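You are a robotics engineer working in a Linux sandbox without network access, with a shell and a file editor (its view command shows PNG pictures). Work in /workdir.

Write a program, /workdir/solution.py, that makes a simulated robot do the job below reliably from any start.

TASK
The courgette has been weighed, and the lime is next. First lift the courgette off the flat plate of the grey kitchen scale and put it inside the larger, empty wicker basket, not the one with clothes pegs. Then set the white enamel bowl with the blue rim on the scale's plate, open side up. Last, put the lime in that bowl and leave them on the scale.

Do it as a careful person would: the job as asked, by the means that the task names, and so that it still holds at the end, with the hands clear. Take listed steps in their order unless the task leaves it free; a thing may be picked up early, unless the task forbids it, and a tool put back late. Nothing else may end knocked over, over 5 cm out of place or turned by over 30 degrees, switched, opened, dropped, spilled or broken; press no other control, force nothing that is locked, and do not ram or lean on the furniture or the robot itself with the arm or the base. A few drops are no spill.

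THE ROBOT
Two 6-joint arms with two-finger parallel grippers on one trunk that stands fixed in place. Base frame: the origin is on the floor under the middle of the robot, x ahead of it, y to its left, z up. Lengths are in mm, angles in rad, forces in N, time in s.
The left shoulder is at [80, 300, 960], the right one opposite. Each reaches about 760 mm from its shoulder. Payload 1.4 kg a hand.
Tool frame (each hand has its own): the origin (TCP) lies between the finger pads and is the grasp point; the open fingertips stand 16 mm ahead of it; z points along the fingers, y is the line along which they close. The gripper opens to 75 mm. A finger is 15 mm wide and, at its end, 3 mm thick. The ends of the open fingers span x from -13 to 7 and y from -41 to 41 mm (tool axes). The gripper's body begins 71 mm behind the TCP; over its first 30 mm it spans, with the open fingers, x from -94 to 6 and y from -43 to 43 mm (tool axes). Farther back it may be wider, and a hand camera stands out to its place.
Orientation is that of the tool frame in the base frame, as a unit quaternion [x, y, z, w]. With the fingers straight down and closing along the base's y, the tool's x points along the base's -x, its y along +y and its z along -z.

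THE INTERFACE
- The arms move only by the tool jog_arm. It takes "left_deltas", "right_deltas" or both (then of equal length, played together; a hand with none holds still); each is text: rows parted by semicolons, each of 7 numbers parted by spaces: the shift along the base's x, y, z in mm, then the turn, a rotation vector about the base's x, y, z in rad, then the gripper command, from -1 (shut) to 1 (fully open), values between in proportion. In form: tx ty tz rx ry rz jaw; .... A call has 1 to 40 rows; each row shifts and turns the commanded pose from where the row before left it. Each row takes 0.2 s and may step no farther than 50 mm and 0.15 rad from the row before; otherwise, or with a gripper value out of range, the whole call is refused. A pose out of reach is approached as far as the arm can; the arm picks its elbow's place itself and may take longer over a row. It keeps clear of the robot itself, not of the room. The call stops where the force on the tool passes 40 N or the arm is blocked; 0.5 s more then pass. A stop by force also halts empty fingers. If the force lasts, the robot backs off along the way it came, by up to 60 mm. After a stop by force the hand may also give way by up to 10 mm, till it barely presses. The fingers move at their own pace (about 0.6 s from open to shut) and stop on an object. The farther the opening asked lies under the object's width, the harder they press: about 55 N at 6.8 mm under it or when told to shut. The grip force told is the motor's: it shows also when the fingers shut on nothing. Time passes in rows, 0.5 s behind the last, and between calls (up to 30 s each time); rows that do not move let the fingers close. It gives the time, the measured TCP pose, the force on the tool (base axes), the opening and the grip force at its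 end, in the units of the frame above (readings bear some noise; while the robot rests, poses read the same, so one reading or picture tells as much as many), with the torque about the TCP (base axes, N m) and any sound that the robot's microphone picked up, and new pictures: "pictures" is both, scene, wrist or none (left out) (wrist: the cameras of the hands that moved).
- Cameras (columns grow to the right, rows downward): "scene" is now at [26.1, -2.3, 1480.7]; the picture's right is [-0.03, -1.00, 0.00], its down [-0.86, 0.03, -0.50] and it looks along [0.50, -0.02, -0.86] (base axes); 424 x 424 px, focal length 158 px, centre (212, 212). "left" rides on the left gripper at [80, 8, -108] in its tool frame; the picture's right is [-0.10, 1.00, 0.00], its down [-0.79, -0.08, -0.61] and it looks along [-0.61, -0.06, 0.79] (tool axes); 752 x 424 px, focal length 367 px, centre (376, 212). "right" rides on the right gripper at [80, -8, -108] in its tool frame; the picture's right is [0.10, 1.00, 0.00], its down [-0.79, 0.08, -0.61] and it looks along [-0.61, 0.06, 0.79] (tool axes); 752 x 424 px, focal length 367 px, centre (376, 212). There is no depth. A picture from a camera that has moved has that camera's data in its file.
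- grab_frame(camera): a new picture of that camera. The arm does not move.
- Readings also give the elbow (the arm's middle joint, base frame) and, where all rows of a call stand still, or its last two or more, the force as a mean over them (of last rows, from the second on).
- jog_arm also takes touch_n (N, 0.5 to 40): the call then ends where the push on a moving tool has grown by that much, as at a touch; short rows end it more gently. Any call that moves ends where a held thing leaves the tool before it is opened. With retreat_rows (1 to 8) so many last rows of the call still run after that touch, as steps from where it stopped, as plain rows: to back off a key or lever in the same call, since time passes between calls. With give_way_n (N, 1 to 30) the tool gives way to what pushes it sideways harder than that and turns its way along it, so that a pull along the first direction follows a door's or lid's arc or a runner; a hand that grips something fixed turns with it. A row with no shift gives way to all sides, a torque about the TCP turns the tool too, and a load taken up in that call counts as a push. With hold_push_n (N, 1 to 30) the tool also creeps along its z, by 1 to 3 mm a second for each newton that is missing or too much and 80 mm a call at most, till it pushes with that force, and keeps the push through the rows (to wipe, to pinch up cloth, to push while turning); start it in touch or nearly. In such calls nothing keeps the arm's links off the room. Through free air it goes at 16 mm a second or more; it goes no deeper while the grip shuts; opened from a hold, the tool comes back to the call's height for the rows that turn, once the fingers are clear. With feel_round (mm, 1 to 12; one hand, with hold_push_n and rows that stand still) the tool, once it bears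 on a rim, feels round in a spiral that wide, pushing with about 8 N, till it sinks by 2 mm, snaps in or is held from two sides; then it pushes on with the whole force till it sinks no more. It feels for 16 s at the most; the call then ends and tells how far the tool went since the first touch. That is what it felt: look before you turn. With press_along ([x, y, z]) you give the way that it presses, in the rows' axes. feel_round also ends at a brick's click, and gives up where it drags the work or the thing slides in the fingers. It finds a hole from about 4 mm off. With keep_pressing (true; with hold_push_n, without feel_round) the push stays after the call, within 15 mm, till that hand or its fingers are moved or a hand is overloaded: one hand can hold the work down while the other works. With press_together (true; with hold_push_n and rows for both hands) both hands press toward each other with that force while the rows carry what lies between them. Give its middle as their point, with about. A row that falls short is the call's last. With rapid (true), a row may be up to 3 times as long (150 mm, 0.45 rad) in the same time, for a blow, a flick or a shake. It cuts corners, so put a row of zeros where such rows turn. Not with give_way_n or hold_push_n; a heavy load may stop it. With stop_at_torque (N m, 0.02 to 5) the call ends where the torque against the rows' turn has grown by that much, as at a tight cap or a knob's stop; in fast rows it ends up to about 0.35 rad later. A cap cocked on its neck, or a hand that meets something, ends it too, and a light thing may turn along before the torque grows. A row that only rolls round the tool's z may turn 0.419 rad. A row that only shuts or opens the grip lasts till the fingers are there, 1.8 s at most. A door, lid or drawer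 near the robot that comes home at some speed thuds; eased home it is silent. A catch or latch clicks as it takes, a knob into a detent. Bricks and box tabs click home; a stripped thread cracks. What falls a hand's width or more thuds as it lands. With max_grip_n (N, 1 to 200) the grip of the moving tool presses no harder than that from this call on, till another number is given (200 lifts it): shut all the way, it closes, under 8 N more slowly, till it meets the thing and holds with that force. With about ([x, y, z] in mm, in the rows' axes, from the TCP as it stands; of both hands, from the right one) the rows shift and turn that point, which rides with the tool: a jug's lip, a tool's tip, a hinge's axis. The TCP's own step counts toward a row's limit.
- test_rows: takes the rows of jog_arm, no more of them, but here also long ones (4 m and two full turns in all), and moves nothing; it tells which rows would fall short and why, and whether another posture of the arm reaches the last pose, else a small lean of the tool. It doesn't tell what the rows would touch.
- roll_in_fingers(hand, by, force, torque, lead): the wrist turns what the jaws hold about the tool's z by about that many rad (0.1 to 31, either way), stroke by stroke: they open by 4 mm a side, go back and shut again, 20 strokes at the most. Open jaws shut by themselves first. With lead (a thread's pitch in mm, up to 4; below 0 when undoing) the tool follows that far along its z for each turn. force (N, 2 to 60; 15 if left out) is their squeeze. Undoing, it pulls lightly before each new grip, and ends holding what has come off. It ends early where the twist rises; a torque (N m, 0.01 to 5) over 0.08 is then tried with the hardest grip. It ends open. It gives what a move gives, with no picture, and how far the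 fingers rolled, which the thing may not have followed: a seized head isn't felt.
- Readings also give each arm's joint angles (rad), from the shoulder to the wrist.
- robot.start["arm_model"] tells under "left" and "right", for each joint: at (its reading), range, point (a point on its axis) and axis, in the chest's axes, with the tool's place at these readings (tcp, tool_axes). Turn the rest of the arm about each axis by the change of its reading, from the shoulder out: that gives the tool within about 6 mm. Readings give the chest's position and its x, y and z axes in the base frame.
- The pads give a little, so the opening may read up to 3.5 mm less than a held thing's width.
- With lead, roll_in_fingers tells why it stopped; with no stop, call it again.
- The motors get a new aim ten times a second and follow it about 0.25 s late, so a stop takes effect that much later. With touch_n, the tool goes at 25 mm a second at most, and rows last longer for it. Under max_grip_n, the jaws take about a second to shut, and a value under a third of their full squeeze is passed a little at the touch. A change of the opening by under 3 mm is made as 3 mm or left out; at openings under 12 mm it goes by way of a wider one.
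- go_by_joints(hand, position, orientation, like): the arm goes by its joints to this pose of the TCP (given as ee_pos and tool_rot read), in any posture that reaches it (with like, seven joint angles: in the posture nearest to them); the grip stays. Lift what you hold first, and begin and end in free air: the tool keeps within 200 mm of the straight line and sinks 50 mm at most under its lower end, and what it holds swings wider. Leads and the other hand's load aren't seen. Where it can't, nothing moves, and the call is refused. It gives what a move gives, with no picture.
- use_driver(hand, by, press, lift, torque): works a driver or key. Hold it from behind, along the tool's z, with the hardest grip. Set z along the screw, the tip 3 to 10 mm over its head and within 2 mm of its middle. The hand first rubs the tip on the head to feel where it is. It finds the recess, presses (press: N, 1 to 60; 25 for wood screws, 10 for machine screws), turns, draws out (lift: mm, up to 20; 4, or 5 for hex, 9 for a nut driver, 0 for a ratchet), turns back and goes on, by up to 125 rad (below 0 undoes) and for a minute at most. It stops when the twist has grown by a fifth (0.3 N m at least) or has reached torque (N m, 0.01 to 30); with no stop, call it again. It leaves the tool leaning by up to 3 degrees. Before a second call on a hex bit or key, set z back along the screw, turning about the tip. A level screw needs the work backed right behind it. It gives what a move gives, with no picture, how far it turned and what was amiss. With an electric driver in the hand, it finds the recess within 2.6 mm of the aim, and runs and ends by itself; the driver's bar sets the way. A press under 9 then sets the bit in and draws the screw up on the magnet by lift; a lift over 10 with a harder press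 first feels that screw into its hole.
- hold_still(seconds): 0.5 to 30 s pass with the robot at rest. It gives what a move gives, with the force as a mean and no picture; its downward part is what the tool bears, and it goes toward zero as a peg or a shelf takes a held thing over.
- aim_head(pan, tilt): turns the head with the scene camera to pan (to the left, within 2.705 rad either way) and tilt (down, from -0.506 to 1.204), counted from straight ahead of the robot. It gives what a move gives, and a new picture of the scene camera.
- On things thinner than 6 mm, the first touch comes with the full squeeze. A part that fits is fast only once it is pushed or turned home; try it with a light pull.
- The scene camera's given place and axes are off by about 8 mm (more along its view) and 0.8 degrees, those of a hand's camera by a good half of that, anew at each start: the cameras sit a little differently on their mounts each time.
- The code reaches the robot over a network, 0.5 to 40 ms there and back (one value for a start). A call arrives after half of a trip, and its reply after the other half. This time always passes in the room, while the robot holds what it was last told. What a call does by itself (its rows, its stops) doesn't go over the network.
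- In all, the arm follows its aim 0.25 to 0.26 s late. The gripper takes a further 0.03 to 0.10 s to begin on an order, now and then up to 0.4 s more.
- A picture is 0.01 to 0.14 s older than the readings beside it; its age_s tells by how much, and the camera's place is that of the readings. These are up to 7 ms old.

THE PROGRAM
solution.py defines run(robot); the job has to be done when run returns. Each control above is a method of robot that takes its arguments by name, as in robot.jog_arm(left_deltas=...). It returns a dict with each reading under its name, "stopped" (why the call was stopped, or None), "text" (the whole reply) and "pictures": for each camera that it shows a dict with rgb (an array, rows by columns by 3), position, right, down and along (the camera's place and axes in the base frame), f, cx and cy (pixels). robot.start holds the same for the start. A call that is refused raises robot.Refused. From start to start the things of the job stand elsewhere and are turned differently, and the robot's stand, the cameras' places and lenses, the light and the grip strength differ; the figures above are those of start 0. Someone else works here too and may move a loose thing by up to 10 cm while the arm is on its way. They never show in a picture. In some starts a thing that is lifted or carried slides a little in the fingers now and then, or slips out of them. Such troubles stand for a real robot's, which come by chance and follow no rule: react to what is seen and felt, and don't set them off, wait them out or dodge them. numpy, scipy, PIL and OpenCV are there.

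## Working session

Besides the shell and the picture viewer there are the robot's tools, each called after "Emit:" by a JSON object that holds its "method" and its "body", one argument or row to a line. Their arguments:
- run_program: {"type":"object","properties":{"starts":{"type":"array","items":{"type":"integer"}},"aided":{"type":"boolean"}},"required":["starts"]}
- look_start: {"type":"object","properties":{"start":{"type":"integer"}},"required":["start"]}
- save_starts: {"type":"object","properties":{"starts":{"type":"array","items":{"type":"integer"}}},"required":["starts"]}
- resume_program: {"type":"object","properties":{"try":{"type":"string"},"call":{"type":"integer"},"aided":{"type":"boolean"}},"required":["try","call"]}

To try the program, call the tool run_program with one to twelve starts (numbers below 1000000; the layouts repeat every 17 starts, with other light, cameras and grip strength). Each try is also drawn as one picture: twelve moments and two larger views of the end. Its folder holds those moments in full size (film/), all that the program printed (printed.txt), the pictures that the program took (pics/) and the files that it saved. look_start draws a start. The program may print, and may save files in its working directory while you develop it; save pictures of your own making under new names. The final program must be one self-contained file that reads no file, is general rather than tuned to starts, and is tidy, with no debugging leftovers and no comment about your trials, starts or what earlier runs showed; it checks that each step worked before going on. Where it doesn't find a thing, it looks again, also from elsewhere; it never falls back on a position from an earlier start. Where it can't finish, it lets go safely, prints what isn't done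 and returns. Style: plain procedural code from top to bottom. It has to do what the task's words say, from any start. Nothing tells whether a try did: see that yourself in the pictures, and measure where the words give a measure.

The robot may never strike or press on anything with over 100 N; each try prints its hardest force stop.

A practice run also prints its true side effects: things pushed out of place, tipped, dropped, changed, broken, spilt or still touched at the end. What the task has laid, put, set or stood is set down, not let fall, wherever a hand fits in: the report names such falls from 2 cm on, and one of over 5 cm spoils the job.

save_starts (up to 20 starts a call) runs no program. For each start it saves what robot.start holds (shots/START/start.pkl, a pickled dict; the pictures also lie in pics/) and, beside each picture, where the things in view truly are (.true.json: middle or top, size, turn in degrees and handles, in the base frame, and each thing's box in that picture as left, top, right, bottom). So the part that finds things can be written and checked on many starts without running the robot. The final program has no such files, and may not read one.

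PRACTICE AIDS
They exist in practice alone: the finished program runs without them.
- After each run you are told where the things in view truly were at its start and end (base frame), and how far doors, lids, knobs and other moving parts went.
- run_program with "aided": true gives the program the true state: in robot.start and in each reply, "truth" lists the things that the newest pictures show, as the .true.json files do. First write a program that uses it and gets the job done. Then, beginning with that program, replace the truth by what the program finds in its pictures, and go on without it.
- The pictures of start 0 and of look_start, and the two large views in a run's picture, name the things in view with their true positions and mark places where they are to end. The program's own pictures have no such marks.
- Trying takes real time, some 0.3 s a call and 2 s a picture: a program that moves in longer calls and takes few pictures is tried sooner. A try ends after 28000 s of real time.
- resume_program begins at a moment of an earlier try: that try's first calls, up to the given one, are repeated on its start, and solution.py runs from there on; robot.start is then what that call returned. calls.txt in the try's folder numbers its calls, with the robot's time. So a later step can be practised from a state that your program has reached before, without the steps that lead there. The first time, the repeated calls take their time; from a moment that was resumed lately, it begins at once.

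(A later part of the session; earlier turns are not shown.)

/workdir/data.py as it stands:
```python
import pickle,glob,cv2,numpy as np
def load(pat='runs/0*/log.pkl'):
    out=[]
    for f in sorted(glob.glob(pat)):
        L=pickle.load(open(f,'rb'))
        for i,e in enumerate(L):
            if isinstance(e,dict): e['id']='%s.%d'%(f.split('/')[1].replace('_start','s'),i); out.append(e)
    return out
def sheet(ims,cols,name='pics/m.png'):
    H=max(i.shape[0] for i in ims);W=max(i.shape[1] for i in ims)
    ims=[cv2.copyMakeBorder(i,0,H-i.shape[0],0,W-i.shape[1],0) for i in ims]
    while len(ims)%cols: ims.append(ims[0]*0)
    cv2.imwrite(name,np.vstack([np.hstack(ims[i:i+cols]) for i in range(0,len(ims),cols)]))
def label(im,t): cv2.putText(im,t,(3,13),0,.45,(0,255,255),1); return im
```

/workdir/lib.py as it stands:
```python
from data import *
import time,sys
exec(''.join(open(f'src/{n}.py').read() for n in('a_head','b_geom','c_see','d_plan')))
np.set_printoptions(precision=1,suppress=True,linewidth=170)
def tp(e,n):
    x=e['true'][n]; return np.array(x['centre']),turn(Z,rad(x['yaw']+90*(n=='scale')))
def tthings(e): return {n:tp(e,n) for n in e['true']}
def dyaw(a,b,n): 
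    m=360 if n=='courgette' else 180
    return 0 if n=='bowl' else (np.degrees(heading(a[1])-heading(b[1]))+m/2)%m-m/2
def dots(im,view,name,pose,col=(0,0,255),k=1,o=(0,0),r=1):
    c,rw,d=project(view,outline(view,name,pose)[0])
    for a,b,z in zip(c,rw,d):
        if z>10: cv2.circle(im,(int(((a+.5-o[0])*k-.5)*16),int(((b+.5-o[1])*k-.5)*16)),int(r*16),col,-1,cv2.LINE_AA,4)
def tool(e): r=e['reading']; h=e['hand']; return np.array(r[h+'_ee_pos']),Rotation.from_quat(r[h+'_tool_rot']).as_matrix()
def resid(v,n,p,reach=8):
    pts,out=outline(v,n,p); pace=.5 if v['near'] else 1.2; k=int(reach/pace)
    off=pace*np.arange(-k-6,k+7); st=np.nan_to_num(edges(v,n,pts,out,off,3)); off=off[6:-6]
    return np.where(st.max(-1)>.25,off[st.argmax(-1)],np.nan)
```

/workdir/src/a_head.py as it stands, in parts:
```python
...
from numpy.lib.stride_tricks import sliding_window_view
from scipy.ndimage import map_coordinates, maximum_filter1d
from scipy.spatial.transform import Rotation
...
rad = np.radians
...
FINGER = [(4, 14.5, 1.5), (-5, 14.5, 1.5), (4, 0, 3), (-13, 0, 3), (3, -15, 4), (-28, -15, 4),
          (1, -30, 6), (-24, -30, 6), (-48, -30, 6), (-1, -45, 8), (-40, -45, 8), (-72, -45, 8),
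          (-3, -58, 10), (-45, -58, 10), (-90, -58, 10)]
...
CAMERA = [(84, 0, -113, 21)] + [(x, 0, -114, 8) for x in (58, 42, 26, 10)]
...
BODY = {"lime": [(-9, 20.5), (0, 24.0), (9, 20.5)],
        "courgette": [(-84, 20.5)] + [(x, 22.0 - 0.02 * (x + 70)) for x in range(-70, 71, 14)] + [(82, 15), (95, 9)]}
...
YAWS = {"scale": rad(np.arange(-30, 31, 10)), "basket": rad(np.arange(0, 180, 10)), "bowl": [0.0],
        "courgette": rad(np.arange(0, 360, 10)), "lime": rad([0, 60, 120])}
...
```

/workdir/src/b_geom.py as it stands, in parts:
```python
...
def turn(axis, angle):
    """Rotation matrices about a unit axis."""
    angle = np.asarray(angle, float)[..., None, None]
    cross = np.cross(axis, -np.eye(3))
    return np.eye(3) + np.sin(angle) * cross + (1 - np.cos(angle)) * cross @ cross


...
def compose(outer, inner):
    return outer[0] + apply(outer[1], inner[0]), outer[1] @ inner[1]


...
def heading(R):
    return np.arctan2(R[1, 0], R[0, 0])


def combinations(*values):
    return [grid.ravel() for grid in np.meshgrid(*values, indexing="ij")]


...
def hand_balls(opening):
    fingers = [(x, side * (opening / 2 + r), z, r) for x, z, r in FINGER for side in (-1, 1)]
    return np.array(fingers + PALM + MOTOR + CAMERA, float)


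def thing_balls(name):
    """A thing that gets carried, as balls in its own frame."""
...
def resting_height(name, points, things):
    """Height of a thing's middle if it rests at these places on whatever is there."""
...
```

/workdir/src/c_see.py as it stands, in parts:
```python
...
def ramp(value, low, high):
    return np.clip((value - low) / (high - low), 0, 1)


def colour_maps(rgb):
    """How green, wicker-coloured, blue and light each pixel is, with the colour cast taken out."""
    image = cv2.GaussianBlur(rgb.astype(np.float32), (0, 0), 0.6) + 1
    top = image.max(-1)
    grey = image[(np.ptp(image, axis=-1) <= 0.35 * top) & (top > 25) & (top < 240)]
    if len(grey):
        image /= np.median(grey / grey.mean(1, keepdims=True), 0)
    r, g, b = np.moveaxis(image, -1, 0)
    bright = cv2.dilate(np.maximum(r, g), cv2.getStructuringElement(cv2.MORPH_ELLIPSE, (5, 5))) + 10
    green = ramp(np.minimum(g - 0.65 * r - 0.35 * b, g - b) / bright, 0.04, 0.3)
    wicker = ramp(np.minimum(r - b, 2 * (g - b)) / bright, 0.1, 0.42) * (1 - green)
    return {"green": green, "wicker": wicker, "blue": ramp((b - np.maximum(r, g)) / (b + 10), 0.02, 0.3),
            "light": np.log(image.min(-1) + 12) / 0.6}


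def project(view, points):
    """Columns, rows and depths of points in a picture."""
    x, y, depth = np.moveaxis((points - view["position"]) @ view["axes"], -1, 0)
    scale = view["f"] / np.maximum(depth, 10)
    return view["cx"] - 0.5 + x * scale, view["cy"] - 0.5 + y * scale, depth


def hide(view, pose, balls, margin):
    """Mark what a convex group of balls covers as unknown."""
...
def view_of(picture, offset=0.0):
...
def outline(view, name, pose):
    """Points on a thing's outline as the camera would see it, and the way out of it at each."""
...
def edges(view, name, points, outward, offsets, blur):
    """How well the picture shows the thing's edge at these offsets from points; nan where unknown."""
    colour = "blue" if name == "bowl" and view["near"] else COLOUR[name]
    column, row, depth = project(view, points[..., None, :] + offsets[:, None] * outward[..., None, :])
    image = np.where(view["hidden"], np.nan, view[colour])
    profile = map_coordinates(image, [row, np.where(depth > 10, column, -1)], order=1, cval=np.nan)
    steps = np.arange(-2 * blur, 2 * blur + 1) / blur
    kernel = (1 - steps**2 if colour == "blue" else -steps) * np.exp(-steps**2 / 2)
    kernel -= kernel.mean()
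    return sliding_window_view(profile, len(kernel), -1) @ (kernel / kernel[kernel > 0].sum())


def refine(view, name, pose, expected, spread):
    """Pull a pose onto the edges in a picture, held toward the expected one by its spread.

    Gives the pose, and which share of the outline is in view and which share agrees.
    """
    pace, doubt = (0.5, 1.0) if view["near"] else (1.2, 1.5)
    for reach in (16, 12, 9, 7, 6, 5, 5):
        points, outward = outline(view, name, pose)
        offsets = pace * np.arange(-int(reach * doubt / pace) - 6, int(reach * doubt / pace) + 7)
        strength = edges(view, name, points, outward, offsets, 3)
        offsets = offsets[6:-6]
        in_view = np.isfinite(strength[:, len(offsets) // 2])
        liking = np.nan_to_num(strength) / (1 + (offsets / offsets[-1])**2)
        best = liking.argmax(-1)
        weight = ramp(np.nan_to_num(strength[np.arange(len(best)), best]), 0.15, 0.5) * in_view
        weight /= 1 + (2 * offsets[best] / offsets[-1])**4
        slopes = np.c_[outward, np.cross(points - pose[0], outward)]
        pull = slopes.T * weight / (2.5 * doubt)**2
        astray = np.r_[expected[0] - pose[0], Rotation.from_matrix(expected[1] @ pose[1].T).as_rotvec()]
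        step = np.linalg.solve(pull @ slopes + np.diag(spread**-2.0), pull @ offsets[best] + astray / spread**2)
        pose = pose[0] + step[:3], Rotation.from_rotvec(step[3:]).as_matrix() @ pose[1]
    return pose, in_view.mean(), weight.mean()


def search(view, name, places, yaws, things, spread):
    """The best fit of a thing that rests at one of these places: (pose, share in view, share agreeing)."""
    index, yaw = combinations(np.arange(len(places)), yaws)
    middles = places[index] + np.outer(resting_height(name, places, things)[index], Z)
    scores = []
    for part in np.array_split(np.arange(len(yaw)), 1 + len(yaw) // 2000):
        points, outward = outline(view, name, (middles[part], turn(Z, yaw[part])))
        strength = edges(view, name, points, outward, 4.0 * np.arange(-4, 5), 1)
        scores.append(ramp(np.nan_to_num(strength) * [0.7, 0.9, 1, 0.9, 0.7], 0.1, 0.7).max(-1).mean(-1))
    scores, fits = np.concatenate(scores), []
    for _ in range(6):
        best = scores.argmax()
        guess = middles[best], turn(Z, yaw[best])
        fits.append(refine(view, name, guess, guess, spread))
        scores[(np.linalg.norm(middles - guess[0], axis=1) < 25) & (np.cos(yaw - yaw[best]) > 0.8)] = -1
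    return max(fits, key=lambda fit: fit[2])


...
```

```bash
cd /workdir; python - <<'E'
p='src/c_see.py'; s=open(p).read()
s=s.replace('''"light": np.log(image.min(-1) + 12) / 0.6}''','''"light": np.log(image.min(-1) * (1 - 0.8 * wicker) + 12) / 0.6}''')
s=s.replace('''    image = np.where(view["hidden"], np.nan, view[colour])
    profile = map_coordinates(image, [row, np.where(depth > 10, column, -1)], order=1, cval=np.nan)
''','''    maps = [np.float32(part).reshape(len(points), -1) for part in (np.where(depth > 10, column, -9), row)]
    image = np.where(view["hidden"], np.float32("nan"), view[colour])
    profile = cv2.remap(image, *maps, cv2.INTER_LINEAR, borderValue=np.nan).reshape(row.shape)
''')
s=s.replace('''    column, row, depth = project(view, points[..., None, :] + offsets[:, None] * outward[..., None, :])
''','''    column, row, depth = project(view, points[..., None, :] + offsets[:, None] * outward[..., None, :])
''')
a=s.index("def search(")
s=s[:a]+'''def merit(fit):
    return fit["agrees"] - 0.5 * (fit["in view"] - fit["agrees"])


def search(view, name, middles, yaws, spread, expected=None):
    """The best fit of a thing that lies about level at one of these places."""
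    index, yaw = combinations(np.arange(len(middles)), yaws)
    middles, scores, fits = middles[index], [], []
    for part in np.array_split(np.arange(len(yaw)), 1 + len(yaw) // 500):
        points, outward = outline(view, name, (middles[part], turn(Z, yaw[part])))
        strength = edges(view, name, points[:, ::2], outward[:, ::2], 4.0 * np.arange(-4, 5), 1)
        liking = ramp(np.nan_to_num(strength) * [0.7, 0.9, 1, 0.9, 0.7], 0.1, 0.7).max(-1)
        scores.append(np.maximum(liking, 0.25 * np.isnan(strength[..., 2])).mean(-1))
    scores = np.concatenate(scores)
    while len(fits) < 8 and scores.max() >= 0:
        best = scores.argmax()
        guess = middles[best], turn(Z, yaw[best])
        fits.append(refine(view, name, guess, expected or guess, spread))
        scores[(np.linalg.norm(middles - guess[0], axis=1) < 20) & (np.cos(yaw - yaw[best]) > 0.8)] = -1
    return max(fits, key=merit)


def resting_places(name, things, middle, half_x, half_y, pitch):
    x, y = combinations(np.arange(-half_x, half_x + 1, pitch), np.arange(-half_y, half_y + 1, pitch))
    places = np.c_[x + middle[0], y + middle[1], 0 * x]
    return places + np.outer(resting_height(name, places, things), Z)


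def find_again(view, name, things):
    """Fit a thing where it was thought to be or, if it fits clearly better there, somewhere near."""
    pose, spread = things[name], SPREAD[view["near"]]
    yaws = heading(pose[1]) + (YAWS[name] if name in ("bowl", "lime") else rad([-20, -10, 0, 10, 20]))
    close = pose[0] + 8.0 * np.column_stack(combinations(*[range(-2, 3)] * 2, [-1, 0, 1] if view["near"] else [0]))
    stayed = search(view, name, close, yaws, spread, None if name == "lime" and 0 else pose)
    moved = search(view, name, resting_places(name, things, pose[0], 120, 120, 10), yaws, spread * [3, 3, 1, 1, 1, 1])
    far = np.linalg.norm((moved["pose"][0] - pose[0])[:2]) > 20
    return moved if far and merit(moved) > merit(stayed) + 0.08 else stayed


def hide_hand(view, pose, opening, margin):
    balls, count = hand_balls(opening), 2 * len(FINGER)
    for group in (balls[0:count:2], balls[1:count:2], balls[count:-len(CAMERA)]):
        hide(view, pose, group, margin)
    if not view["near"]:
        hide(view, pose, balls[-len(CAMERA):], margin)
'''
s=s.replace('''    return pose, in_view.mean(), weight.mean()''','''    return {"pose": pose, "in view": in_view.mean(), "agrees": weight.mean()}''')
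open(p,'w').write(s)
p='src/a_head.py'; s=open(p).read()
s=s.replace("import map_coordinates, ","import ")
s+='''SPREAD = {False: np.array([12, 12, 0.5, 0.003, 0.003, 0.3]), True: np.array([12, 12, 7, 0.06, 0.06, 0.15])}
'''
open(p,'w').write(s)
E
cat > t_wrist.py <<'E'
from lib import *
names=sys.argv[1].split(','); pat=sys.argv[2] if len(sys.argv)>2 else 'runs/0*/log.pkl'
D=[e for e in load(pat) if e['kind']=='close' and e['name'] in names]
from multiprocessing import Pool
cv2.setNumThreads(1)
def one(e):
    n=e['name']; v=view_of(e['pic']); T=tthings(e); tl=tool(e); rng=np.random.default_rng(abs(hash(e['id']))%1000); t=time.time()
    hide_hand(v,tl,e['reading'][e['hand']+'_opening'],3)
    if e['held'] is not None: hide(v,compose(tl,e['held'][1]),thing_balls(e['held'][0]),6)
    elif n in BODY:
        o='lime' if n=='courgette' else 'courgette'; hide(v,T[o],thing_balls(o),4)
    s=e['id'].ljust(10)+n[:2]; im=e['pic']['rgb'][:,:,::-1].copy(); im[v['hidden']>0]=im[v['hidden']>0]//2+(60,0,0)
    for k,d in enumerate((14,14,70)):
        a=rng.uniform(0,6.3); th=dict(T); th[n]=(T[n][0]+d*np.array([np.cos(a),np.sin(a),0]),T[n][1])
        f=find_again(v,n,th); p=f['pose']
        s+=' | %4.0f%4.0f%4.0f y%3.0f t%2.0f %.2f/%.2f'%(*(p[0]-T[n][0]),dyaw(p,T[n],n),np.degrees(np.arccos(min(1,p[1][2,2]))),f['agrees'],f['in view'])
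        if k!=1: dots(im,v,n,p,(0,0,255) if k==0 else (0,255,255),r=3-k/2)
    return s+' %.1fs'%(time.time()-t),label(cv2.resize(im[::-1,::-1].copy(),None,fx=.5,fy=.5,interpolation=cv2.INTER_AREA),e['id'])
with Pool(2) as P: R=P.map(one,D)
for s,_ in R: print(s)
sheet([im for _,im in R][:28],4)
E
OMP_NUM_THREADS=1 python t_wrist.py courgette
```

```text
008s16.1  co |    8  -5   8 y  2 t 1 0.55/0.67 |    9 -10   7 y  3 t 2 0.52/0.62 |   11  29   3 y  2 t 2 0.54/0.79 0.6s
008s16.2  co |    7  12   6 y  2 t 1 0.54/0.71 |    9  -5   6 y  3 t 2 0.47/0.64 |    8  12   5 y  3 t 0 0.52/0.69 0.6s
009s17.1  co |   -4 -11   4 y -1 t 3 0.55/0.60 |   -4  -0   3 y -2 t 1 0.55/0.60 |   -4  -9   3 y -1 t 2 0.55/0.60 0.6s
009s17.2  co |    1   1  -4 y -3 t 1 0.43/0.62 |    1  26  -1 y -1 t 1 0.44/0.69 |    1  35  -1 y -1 t 1 0.49/0.83 0.6s
009s18.1  co |    2  12  -1 y  4 t 0 0.57/0.71 |    3   9  -1 y  4 t 1 0.55/0.69 |    3  26  -3 y  3 t 1 0.61/0.79 0.6s
009s18.2  co |    1  15  -2 y  3 t 0 0.58/0.74 |    2   9  -2 y  4 t 1 0.58/0.71 |    1  21  -2 y  3 t 1 0.63/0.79 0.6s
009s19.1  co |   -9  12  11 y -1 t 1 0.80/1.00 |   -8  13  11 y -0 t 1 0.78/1.00 |   -8  14  11 y -0 t 1 0.79/1.00 0.5s
009s19.2  co |  -12  -1  12 y -2 t 1 0.67/1.00 |  -12   2  11 y -2 t 1 0.66/1.00 |  -12   5  11 y -1 t 1 0.66/1.00 0.5s
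009s20.1  co |    1   1  14 y -1 t 3 0.55/0.60 |    0  -8  15 y -1 t 5 0.56/0.57 |    0  -7  15 y -1 t 4 0.56/0.57 0.6s
009s20.2  co |   -1  -1  12 y -1 t 3 0.55/0.60 |   -1  -2  12 y -1 t 4 0.55/0.57 |   -2  -8  13 y -1 t 4 0.54/0.55 0.5s
009s21.1  co |    4  20   1 y  2 t 0 0.47/0.48 |    4  19   1 y  2 t 0 0.47/0.48 |    6  12  -1 y  2 t 0 0.48/0.48 0.6s
009s21.2  co |    5  19   1 y  2 t 0 0.43/0.45 |    7   6  -1 y  2 t 1 0.44/0.45 |    8   6  -2 y  1 t 1 0.45/0.48 0.6s
009s21.4  co |    6   4  -6 y -1 t 0 0.55/0.62 |    8  10  -7 y -1 t 1 0.61/0.67 |    8  11  -7 y -1 t 1 0.60/0.67 0.5s
009s21.5  co |    9  10  -5 y -1 t 1 0.57/0.67 |    9   6  -5 y -1 t 0 0.58/0.64 |    8   5  -5 y -1 t 0 0.58/0.64 0.5s
009s22.1  co |    4  12   4 y  0 t 1 0.55/0.69 |    4   2   5 y  1 t 3 0.54/0.67 |    4  14   4 y  0 t 1 0.55/0.69 0.7s
009s22.2  co |    1  13   3 y  0 t 1 0.44/0.67 |    1  14   4 y  0 t 0 0.45/0.69 |    1  12   3 y  0 t 1 0.44/0.67 0.6s
009s22.4  co |   -1 -10   4 y  1 t 2 0.49/0.69 |    2  -1   3 y  1 t 1 0.50/0.71 |    1  -4   4 y  1 t 2 0.50/0.71 0.8s
009s22.5  co |   -0  11  -2 y  3 t 2 0.51/0.79 |   -1   8  -1 y  3 t 1 0.50/0.79 |    1  17   0 y  3 t 1 0.48/0.86 0.6s
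009s23.1  co |    4  -1  -1 y -1 t 0 0.59/0.69 |    3  -0   0 y -1 t 0 0.59/0.69 |    5  -5  -2 y -1 t 1 0.58/0.69 0.7s
009s23.2  co |    3  -3  -1 y -1 t 1 0.58/0.71 |    3  -7  -2 y  0 t 2 0.60/0.74 |    4 -10  -3 y  0 t 3 0.59/0.74 0.6s
009s23.4  co |   -1  -5   4 y -4 t 1 0.60/0.71 |   -1 -11   2 y -3 t 3 0.61/0.74 |   -1  -9   3 y -3 t 2 0.59/0.71 0.6s
009s23.5  co |   -3 -17   2 y -3 t 3 0.65/0.76 |    1   5   7 y -4 t 1 0.58/0.69 |   -3 -21   1 y -2 t 4 0.65/0.79 0.6s
009s24.1  co |   -3  -6   6 y -0 t 2 0.64/0.64 |   -3  -8   7 y -0 t 3 0.64/0.64 |   -3  -8   7 y -0 t 3 0.64/0.64 0.6s
009s24.2  co |   -4 -10   6 y -0 t 4 0.65/0.67 |   -4  -6   5 y -0 t 3 0.65/0.67 |   -4  -8   5 y -0 t 3 0.65/0.67 0.6s
009s25.1  co |    2  -0 -13 y -0 t 4 0.70/0.74 |    2  -3 -13 y -0 t 4 0.70/0.74 |    2 -15 -11 y  0 t 2 0.67/0.69 0.6s
009s25.2  co |    4 -15  -9 y  1 t 2 0.65/0.69 |    4  -2 -11 y -0 t 3 0.69/0.74 |    4 -17  -9 y  1 t 1 0.65/0.69 0.6s
```

View /workdir/pics/m.png

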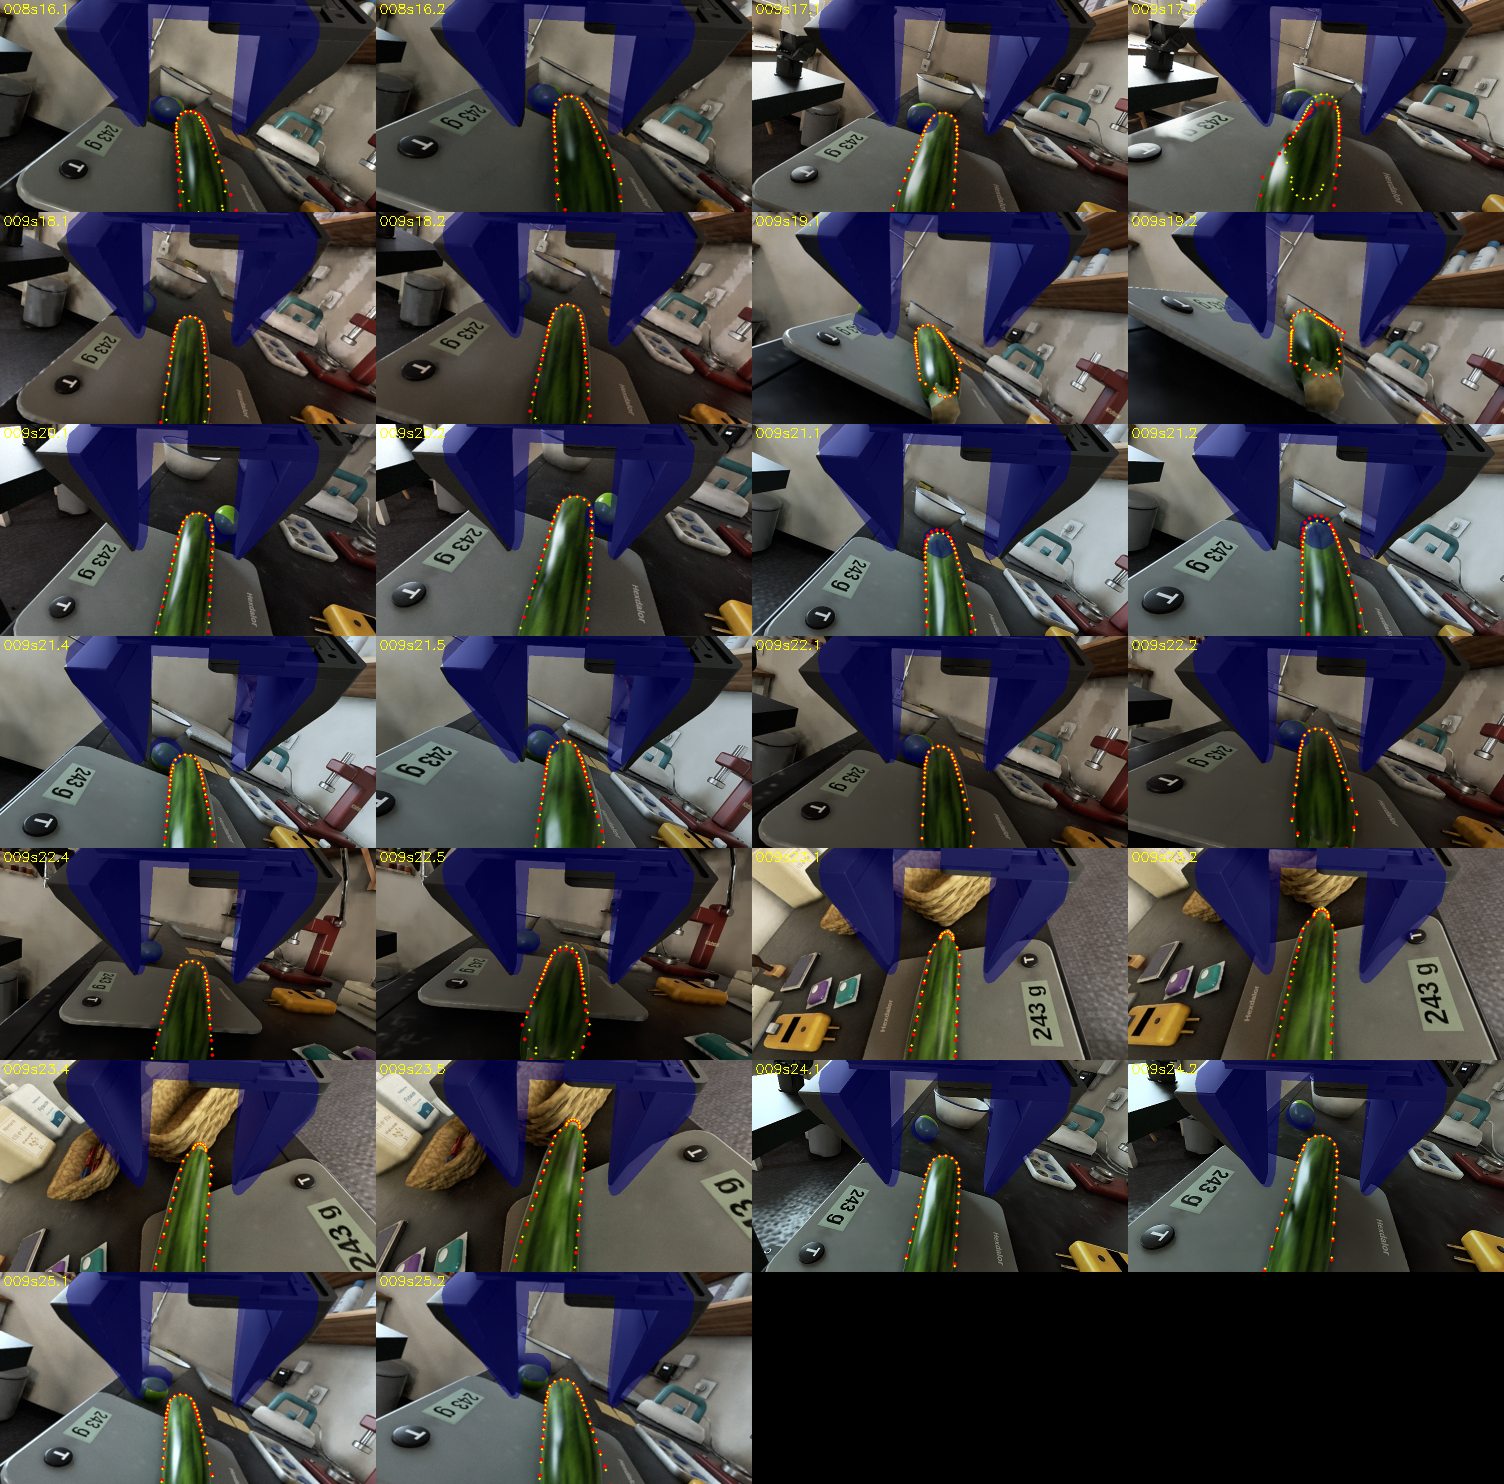

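```bash
cd /workdir; OMP_NUM_THREADS=1 python t_wrist.py lime | cut -c1-130 | awk -F'|' '{print $1 "|" $2 "|" $4}'; cp pics/m.png pics/m_lime.png; OMP_NUM_THREADS=1 python t_wrist.py bowl | cut -c1-130
```

```text
008s16.14 li |   -2   3   6 y -3 t 0 0.89/1.00 |   -4   3   7 y -3 t 0 0.92/1.00 0.4s
008s16.15 li |   -2   2   7 y -3 t 0 0.90/1.00 |   -2   2   7 y -3 t 1 0.90/1.00 0.4s
009s17.9  li |  -14  -9   6 y  2 t 0 0.97/1.00 |  -15 -10   6 y  2 t 0 0.97/1.00 0.4s
009s17.10 li |  -11  -8   3 y  4 t 0 0.97/1.00 |  -11  -9   3 y  3 t 0 0.97/1.00 0.4s
009s18.9  li |   -8   1  13 y  2 t 1 0.95/1.00 |   -9   1  13 y  1 t 0 0.94/1.00 0.4s
009s18.10 li |   -7   0  11 y -0 t 1 0.96/1.00 |   -8   0  11 y -0 t 0 0.96/1.00 0.4s
009s19.10 li |    4  -1   8 y -1 t 0 0.92/1.00 |    4  -2   7 y -2 t 0 0.91/1.00 0.4s
009s19.11 li |    4  -1   9 y -2 t 0 0.92/1.00 |    4  -2   8 y -2 t 0 0.92/1.00 0.4s
009s20.15 li |   -8   6  16 y -8 t 0 0.90/1.00 |   -8   6  16 y -6 t 0 0.90/1.00 0.3s
009s20.16 li |   -8   5  15 y -7 t 0 0.89/1.00 |  -10   8  16 y -6 t 0 0.90/1.00 0.4s
009s22.12 li |   -2  -7  13 y -0 t 1 0.91/1.00 |   -3  -7  14 y -2 t 1 0.92/1.00 0.4s
009s22.13 li |   -5  -4  15 y -1 t 0 0.93/1.00 |   -5  -4  14 y -1 t 0 0.93/1.00 0.4s
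009s23.12 li |   -2  10   8 y -2 t 0 0.86/1.00 |   -3  11   9 y -1 t 0 0.86/1.00 0.4s
009s23.13 li |   -2   7   8 y -4 t 0 0.87/1.00 |   -5   8   9 y -3 t 0 0.88/1.00 0.4s
009s24.9  li |   -5   8  11 y -3 t 2 0.90/1.00 |    3  11   8 y-61 t 0 0.90/1.00 0.4s
009s24.10 li |   -7   7  10 y  1 t 2 0.82/1.00 |   -5   7   9 y -1 t 2 0.83/1.00 0.3s
009s25.9  li |   -3  -4  14 y -0 t 1 0.93/1.00 |   -3  -4  14 y -0 t 1 0.93/1.00 0.3s
009s25.10 li |   -7  -2  14 y -0 t 0 0.95/1.00 |   -6  -2  13 y -0 t 0 0.94/1.00 0.3s
008s16.5  bo |   -5  -3   6 y  0 t 3 0.58/0.58 |   -4  -4   4 y  0 t 3 0.57/0.58 |   -5  -4   6 y  0 t 3 0.57/0.58 0.4s
008s16.6  bo |   -6  -0   4 y  0 t 3 0.79/0.79 |   -6  -0   4 y  0 t 3 0.79/0.79 |   -6  -0   4 y  0 t 3 0.79/0.79 0.3s
008s16.7  bo |   -8   2   0 y  0 t 2 0.67/0.69 |   -8   2   0 y  0 t 2 0.67/0.69 |   -8   3  -0 y  0 t 2 0.67/0.69 0.5s
008s16.8  bo |   -6   1  -2 y  0 t 3 0.64/0.65 |   -6   0  -2 y  0 t 3 0.64/0.65 |   -7  -3   2 y  0 t 4 0.60/0.60 0.4s
008s16.10 bo |   -0  -3   6 y  0 t 3 0.57/0.58 |   -1  -3   6 y  0 t 3 0.57/0.58 |   -1  -3   6 y  0 t 3 0.57/0.58 0.4s
008s16.11 bo |   -1  -3   6 y  0 t 3 0.60/0.60 |   -3  -1   8 y  0 t 3 0.60/0.60 |   -2  -2   7 y  0 t 3 0.60/0.60 0.4s
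008s16.16 bo |   -3   1   3 y  0 t 2 0.73/0.85 |   -2   0   3 y  0 t 2 0.72/0.83 |   -2   1   3 y  0 t 2 0.71/0.83 0.3s
009s17.5  bo |   -1  -7   7 y  0 t 1 0.61/0.62 |   -0  -7   7 y  0 t 2 0.61/0.62 |   -2  -9   9 y  0 t 1 0.59/0.60 0.3s
009s17.6  bo |   -2  -7   7 y  0 t 1 0.62/0.65 |   -1  -7   6 y  0 t 1 0.62/0.65 |   -2  -8   7 y  0 t 1 0.62/0.65 0.3s
009s17.11 bo |   -7  -2   3 y  0 t 3 0.60/0.60 |   -7  -3   3 y  0 t 3 0.58/0.58 |   -7  -3   3 y  0 t 3 0.60/0.60 0.3s
009s18.5  bo |   -8   4  12 y  0 t 2 0.90/0.92 |   -7   4  12 y  0 t 2 0.90/0.92 |   -8   5  12 y  0 t 2 0.90/0.92 0.3s
009s18.6  bo |   -9   5  11 y  0 t 2 0.67/0.73 |   -6   4  11 y  0 t 2 0.71/0.77 |  152-144   1 y  0 t 5 0.83/0.92 0.4s
009s18.11 bo |    3  -2   7 y  0 t 3 0.71/0.75 |    3  -2   7 y  0 t 3 0.71/0.75 |    4  -1   7 y  0 t 3 0.71/0.77 0.4s
009s19.5  bo |  -10  -8   7 y  0 t 2 0.73/0.96 |  -11  -9   7 y  0 t 2 0.73/0.96 |  -12  -9   7 y  0 t 2 0.73/0.96 0.4s
009s19.6  bo |   -6   4  15 y  0 t 3 0.59/0.71 |   -4   3  15 y  0 t 3 0.58/0.71 |    5  -1  13 y  0 t 4 0.64/0.75 0.3s
009s19.7  bo |    4  10  -2 y  0 t 7 0.60/0.73 |   22 -15  -5 y  0 t 8 0.79/1.00 |   13  -7  -4 y  0 t 8 0.67/0.83 0.4s
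009s19.12 bo |    1  -3   6 y  0 t 3 0.67/0.83 |   -3   5  -0 y  0 t 4 0.76/0.88 |   54 -48   8 y  0 t 2 0.62/0.69 0.4s
009s20.5  bo |   -0  -2  23 y  0 t 4 0.58/0.60 |    1  -1  21 y  0 t 5 0.60/0.62 |    1  -1  22 y  0 t 5 0.58/0.60 0.4s
009s20.6  bo |   -1  -3  21 y  0 t 4 0.61/0.62 |   -2  -3  21 y  0 t 4 0.61/0.62 |   -1  -3  21 y  0 t 4 0.61/0.62 0.3s
009s20.8  bo |   -0  -6  22 y  0 t 4 0.58/0.60 |    2  -4  21 y  0 t 5 0.57/0.60 |    1  -5  22 y  0 t 4 0.58/0.60 0.4s
009s20.9  bo |   -1  -6  21 y  0 t 4 0.60/0.62 |   -1  -6  21 y  0 t 4 0.60/0.62 |   -1  -7  22 y  0 t 4 0.59/0.60 0.4s
009s20.11 bo |   -1  -6  23 y  0 t 4 0.58/0.60 |    1  -4  21 y  0 t 5 0.57/0.60 |    0  -5  22 y  0 t 4 0.58/0.60 0.3s
009s20.12 bo |   -1  -6  22 y  0 t 4 0.58/0.62 |   -1  -6  22 y  0 t 4 0.58/0.62 |   -1  -7  22 y  0 t 4 0.58/0.62 0.3s
009s20.17 bo |  -15   4   2 y  0 t 7 0.60/0.83 |  -13 -11  -1 y  0 t 6 0.54/0.83 |  -24  -5   1 y  0 t 7 0.59/0.90 0.3s
009s21.8  bo |   -2  13  23 y  0 t 3 0.69/0.71 |   -2  13  23 y  0 t 3 0.69/0.71 |   -2  13  22 y  0 t 4 0.69/0.71 0.3s
009s21.9  bo |   -4  12  21 y  0 t 3 0.70/0.71 |   -4  12  21 y  0 t 3 0.70/0.71 |   -4  12  21 y  0 t 3 0.70/0.71 0.4s
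009s21.16 bo |   -1  14   0 y  0 t 0 0.00/0.00 |   -1  14   0 y  0 t 0 0.00/0.00 |   63 -30   0 y  0 t 0 0.00/0.00 0.4s
009s22.8  bo |   -3  -4  12 y  0 t 4 0.58/0.60 |   -2  -4  11 y  0 t 4 0.57/0.58 |   -3  -4  12 y  0 t 4 0.57/0.58 0.3s
009s22.9  bo |   -5  -2  11 y  0 t 4 0.58/0.58 |   -5  -1  12 y  0 t 4 0.58/0.58 |   -5  -1  12 y  0 t 4 0.58/0.58 0.3s
009s22.14 bo |   -5  -5   5 y  0 t 5 0.56/0.81 |   13   3   2 y  0 t 7 0.48/0.81 |   11  -7   3 y  0 t 4 0.43/0.81 0.3s
009s23.8  bo |   -8   2   3 y  0 t 2 0.66/0.67 |   -2  -6   0 y  0 t 2 0.69/0.71 |   -5  -3   1 y  0 t 2 0.68/0.69 0.3s
009s23.9  bo |   -8   4   1 y  0 t 2 0.63/0.65 |   -2  -7  -1 y  0 t 2 0.68/0.71 |   -2  -6  -1 y  0 t 2 0.65/0.67 0.3s
009s23.14 bo |   -3   4  15 y  0 t 3 0.74/0.77 |   -3   4  15 y  0 t 3 0.74/0.77 |   -3   4  15 y  0 t 3 0.74/0.77 0.3s
009s24.5  bo |   -2  -5   9 y  0 t 2 0.71/0.73 |   -3  -3  10 y  0 t 2 0.71/0.73 |   -2  -5   9 y  0 t 2 0.73/0.75 0.3s
009s24.6  bo |   -5  -3   8 y  0 t 2 0.64/0.69 |  192 -76  -4 y  0 t 6 0.89/1.00 |  166 -58  -1 y  0 t 6 0.82/1.00 0.3s
009s24.11 bo |   -2   5   9 y  0 t 2 0.52/0.52 |   -3   5   9 y  0 t 2 0.50/0.50 |   -2   5   9 y  0 t 2 0.50/0.50 0.3s
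009s25.5  bo |    3   2  28 y  0 t 6 0.61/0.62 |    1  12  19 y  0 t 7 0.36/0.65 |   41  48  11 y  0 t 3 0.41/0.83 0.3s
009s25.6  bo |   21  19  19 y  0 t 3 0.29/0.46 |   21  22  18 y  0 t 3 0.30/0.52 |   39  61   6 y  0 t 1 0.32/0.75 0.3s
009s25.11 bo |   -7  -5  18 y  0 t 5 0.56/0.56 |   -7  -5  18 y  0 t 5 0.56/0.56 |    5 -36   7 y  0 t 8 0.35/0.58 0.3s
```

View /workdir/pics/m.png

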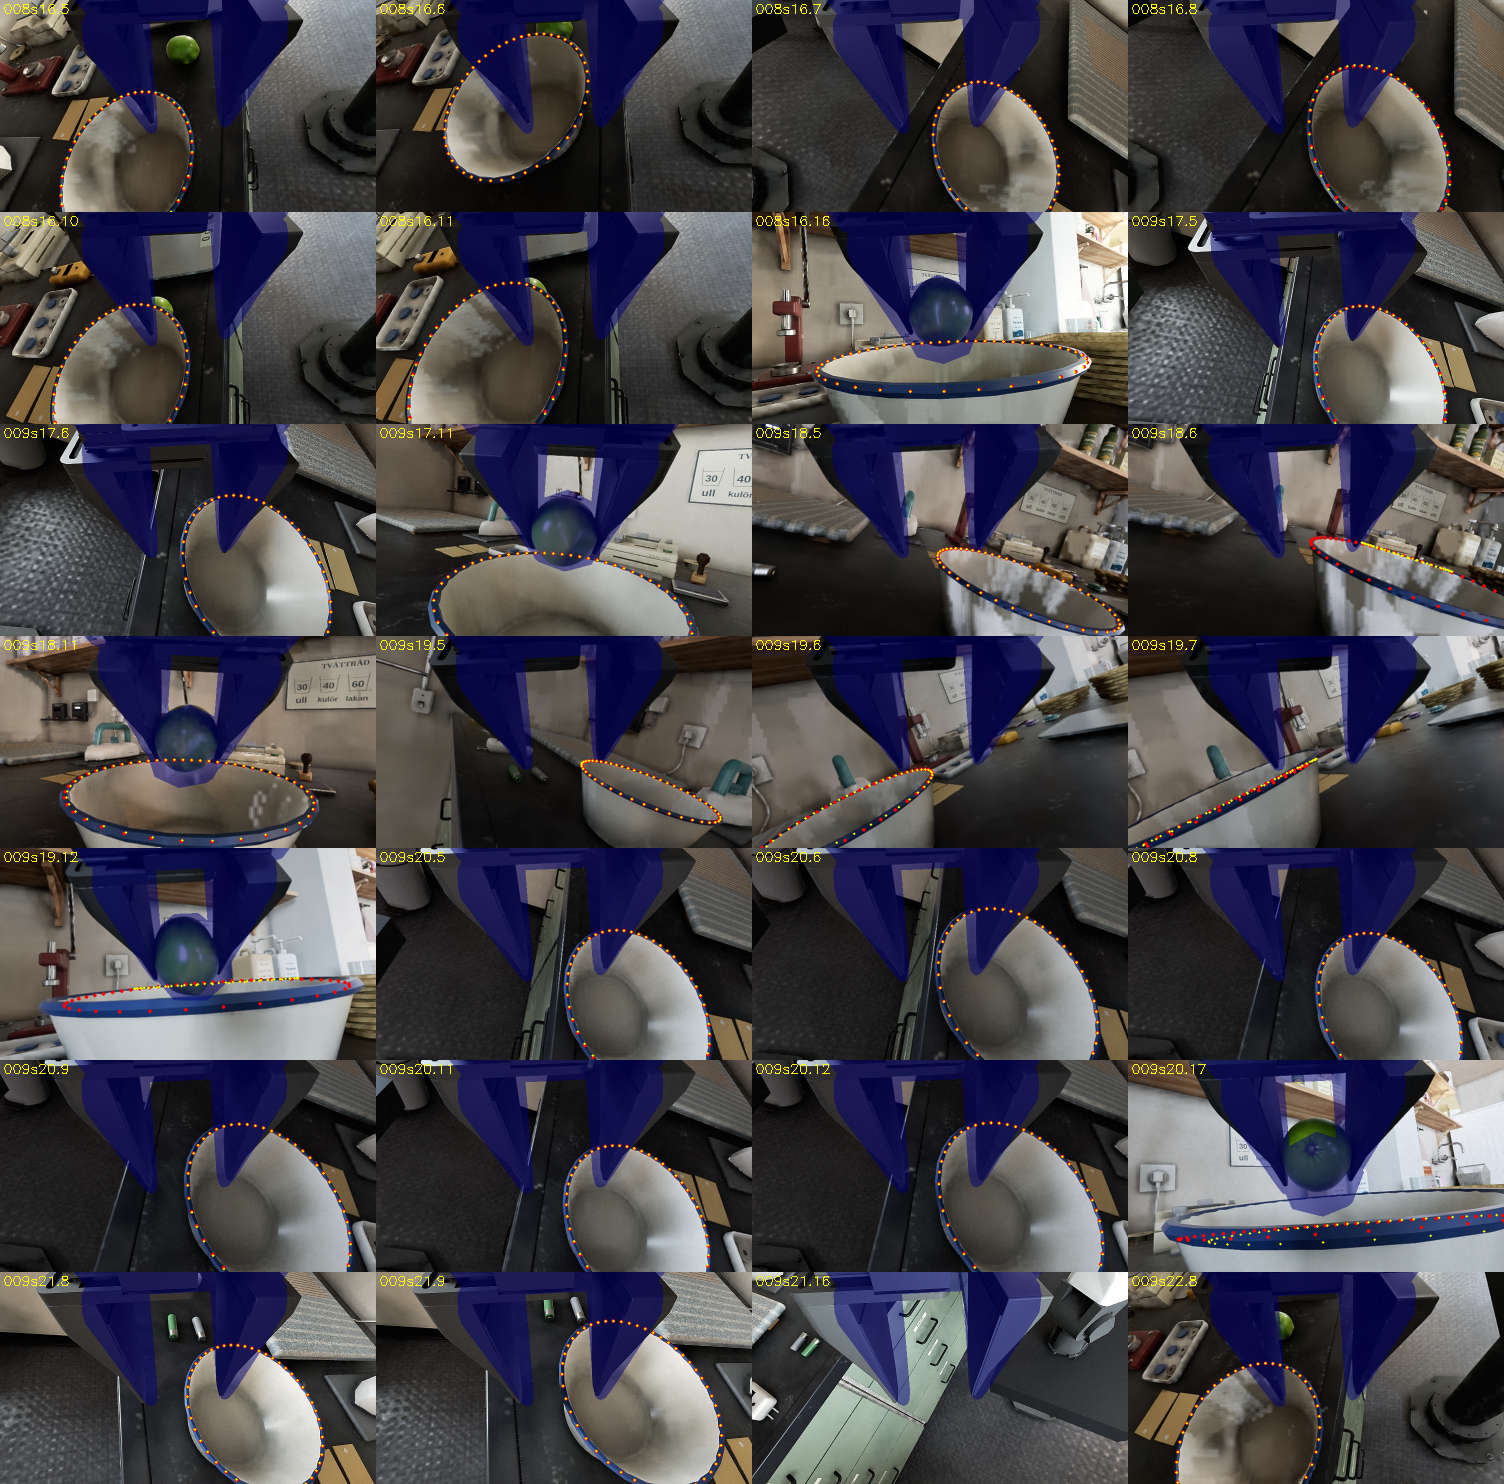

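```bash
cd /workdir; OMP_NUM_THREADS=1 python t_wrist.py basket,scale | cut -c1-130
```

```text
008s16.3  ba |    9  -1   5 y -2 t 5 0.31/0.33 |   12   6   1 y  2 t 4 0.31/0.33 |    9  -6   6 y -3 t 4 0.33/0.35 0.6s
008s16.12 sc |    1   0   2 y -1 t 1 0.18/0.23 |    0   1   2 y -0 t 1 0.18/0.23 |  -62  -0   0 y -0 t 0 0.24/0.31 0.5s
009s17.3  ba |    6  -2  -5 y  1 t 1 0.16/0.17 |  122 109  -0 y 26 t 2 0.22/0.23 |  132 106  -2 y 27 t 2 0.23/0.23 0.5s
009s17.7  sc |    0  -8  -2 y -0 t 1 0.23/0.23 |    1  -8  -2 y -0 t 1 0.23/0.23 |   -0 -11   0 y -1 t 1 0.21/0.21 0.6s
009s18.3  ba |    9  -3  14 y  1 t10 0.38/0.42 |    6  -2  -1 y  1 t 2 0.29/0.35 |  168  14  -1 y 15 t 3 0.34/0.38 0.6s
009s18.7  sc |    3  -4  -2 y -2 t 1 0.06/0.06 |   -8  -8   0 y  1 t 0 0.06/0.06 |   64  -3  -3 y  4 t 1 0.06/0.06 0.5s
009s19.3  ba |  142 -84   0 y -7 t 5 0.31/0.35 |  136 -79   0 y-12 t 5 0.33/0.35 |   55  14  17 y  8 t 8 0.39/0.42 0.7s
009s19.8  sc |    6  -8   3 y -1 t 2 0.21/0.21 |    6  -3   4 y -1 t 2 0.19/0.19 |    8 -55  -9 y -1 t 5 0.23/0.25 0.5s
009s20.3  ba |   -5  -2   9 y -1 t 3 0.34/0.40 |   -3  -4  10 y -0 t 3 0.33/0.40 |    2  -6   8 y -1 t 3 0.34/0.40 0.8s
009s20.13 sc |    0  -3  -1 y -1 t 1 0.22/0.23 |    0  -4  -1 y -1 t 1 0.22/0.23 |   -1  -5   0 y -2 t 1 0.22/0.23 0.5s
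009s21.6  ba |   -4   7  -2 y -2 t 1 0.23/0.31 |   -8   5  -2 y  1 t 1 0.25/0.33 |  124  -9  -2 y 18 t 1 0.29/0.33 0.6s
009s21.10 sc |   -1   2  -1 y  5 t 1 0.23/0.25 |   -1  -2   2 y  5 t 1 0.23/0.25 |   -1   1   0 y  6 t 1 0.23/0.25 0.6s
009s21.11 sc |   -2   4  -2 y  5 t 1 0.27/0.29 |   -2   4  -1 y  5 t 1 0.27/0.29 |   -3   1   1 y  4 t 1 0.25/0.25 0.6s
009s21.12 sc |   -3   0  -0 y  5 t 0 0.25/0.25 |   -3  -3   2 y  4 t 1 0.25/0.25 |   -3   0   0 y  5 t 0 0.25/0.25 0.6s
009s21.13 sc |   -2   3  -2 y  5 t 1 0.27/0.27 |   -3  -1   1 y  5 t 0 0.25/0.27 |   -3   1   0 y  5 t 0 0.26/0.27 0.7s
009s21.14 sc |   -2   3  -2 y  5 t 1 0.27/0.27 |   -3  -1   2 y  5 t 0 0.26/0.27 |   -3   1   0 y  5 t 0 0.26/0.27 0.6s
009s22.6  ba |    6  -7   3 y -0 t 4 0.24/0.25 |    2  -8   4 y  0 t 4 0.25/0.25 |   17  -7   4 y  0 t 1 0.24/0.25 0.7s
009s22.10 sc |    1  -8   4 y  0 t 1 0.23/0.23 |    1  -8   3 y  0 t 1 0.23/0.23 |  -53 -12  -4 y  1 t 2 0.23/0.29 0.8s
009s23.6  ba |   -1  -7  -0 y  3 t 4 0.24/0.29 |   -1  -5   0 y  4 t 3 0.23/0.27 |   -0  -3   2 y  6 t 4 0.23/0.27 0.7s
009s23.10 sc |    1 -12  -1 y -3 t 1 0.23/0.23 |    1  -6  -0 y -2 t 0 0.21/0.21 |    2 -13  -1 y -4 t 1 0.23/0.23 0.5s
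009s24.3  ba |    1  -1  -4 y -4 t 2 0.26/0.29 |    2  -8  -1 y -4 t 0 0.27/0.29 |    6 -31   9 y -6 t 6 0.24/0.29 0.5s
009s24.7  sc |   -1 -18   4 y -1 t 1 0.20/0.23 |    1 -11   6 y -1 t 2 0.20/0.23 |  -87 -22   5 y -7 t 3 0.13/0.31 0.6s
009s25.3  ba |   51-100  -1 y-12 t 2 0.23/0.23 |   -1  -1 -16 y  1 t 2 0.22/0.31 |  -44 -35   3 y -6 t 2 0.21/0.25 0.5s
009s25.7  sc |    4  -8  -2 y  0 t 1 0.22/0.23 |    4 -12   1 y  0 t 1 0.22/0.23 |    4 -10   0 y  1 t 1 0.22/0.23 0.5s
```

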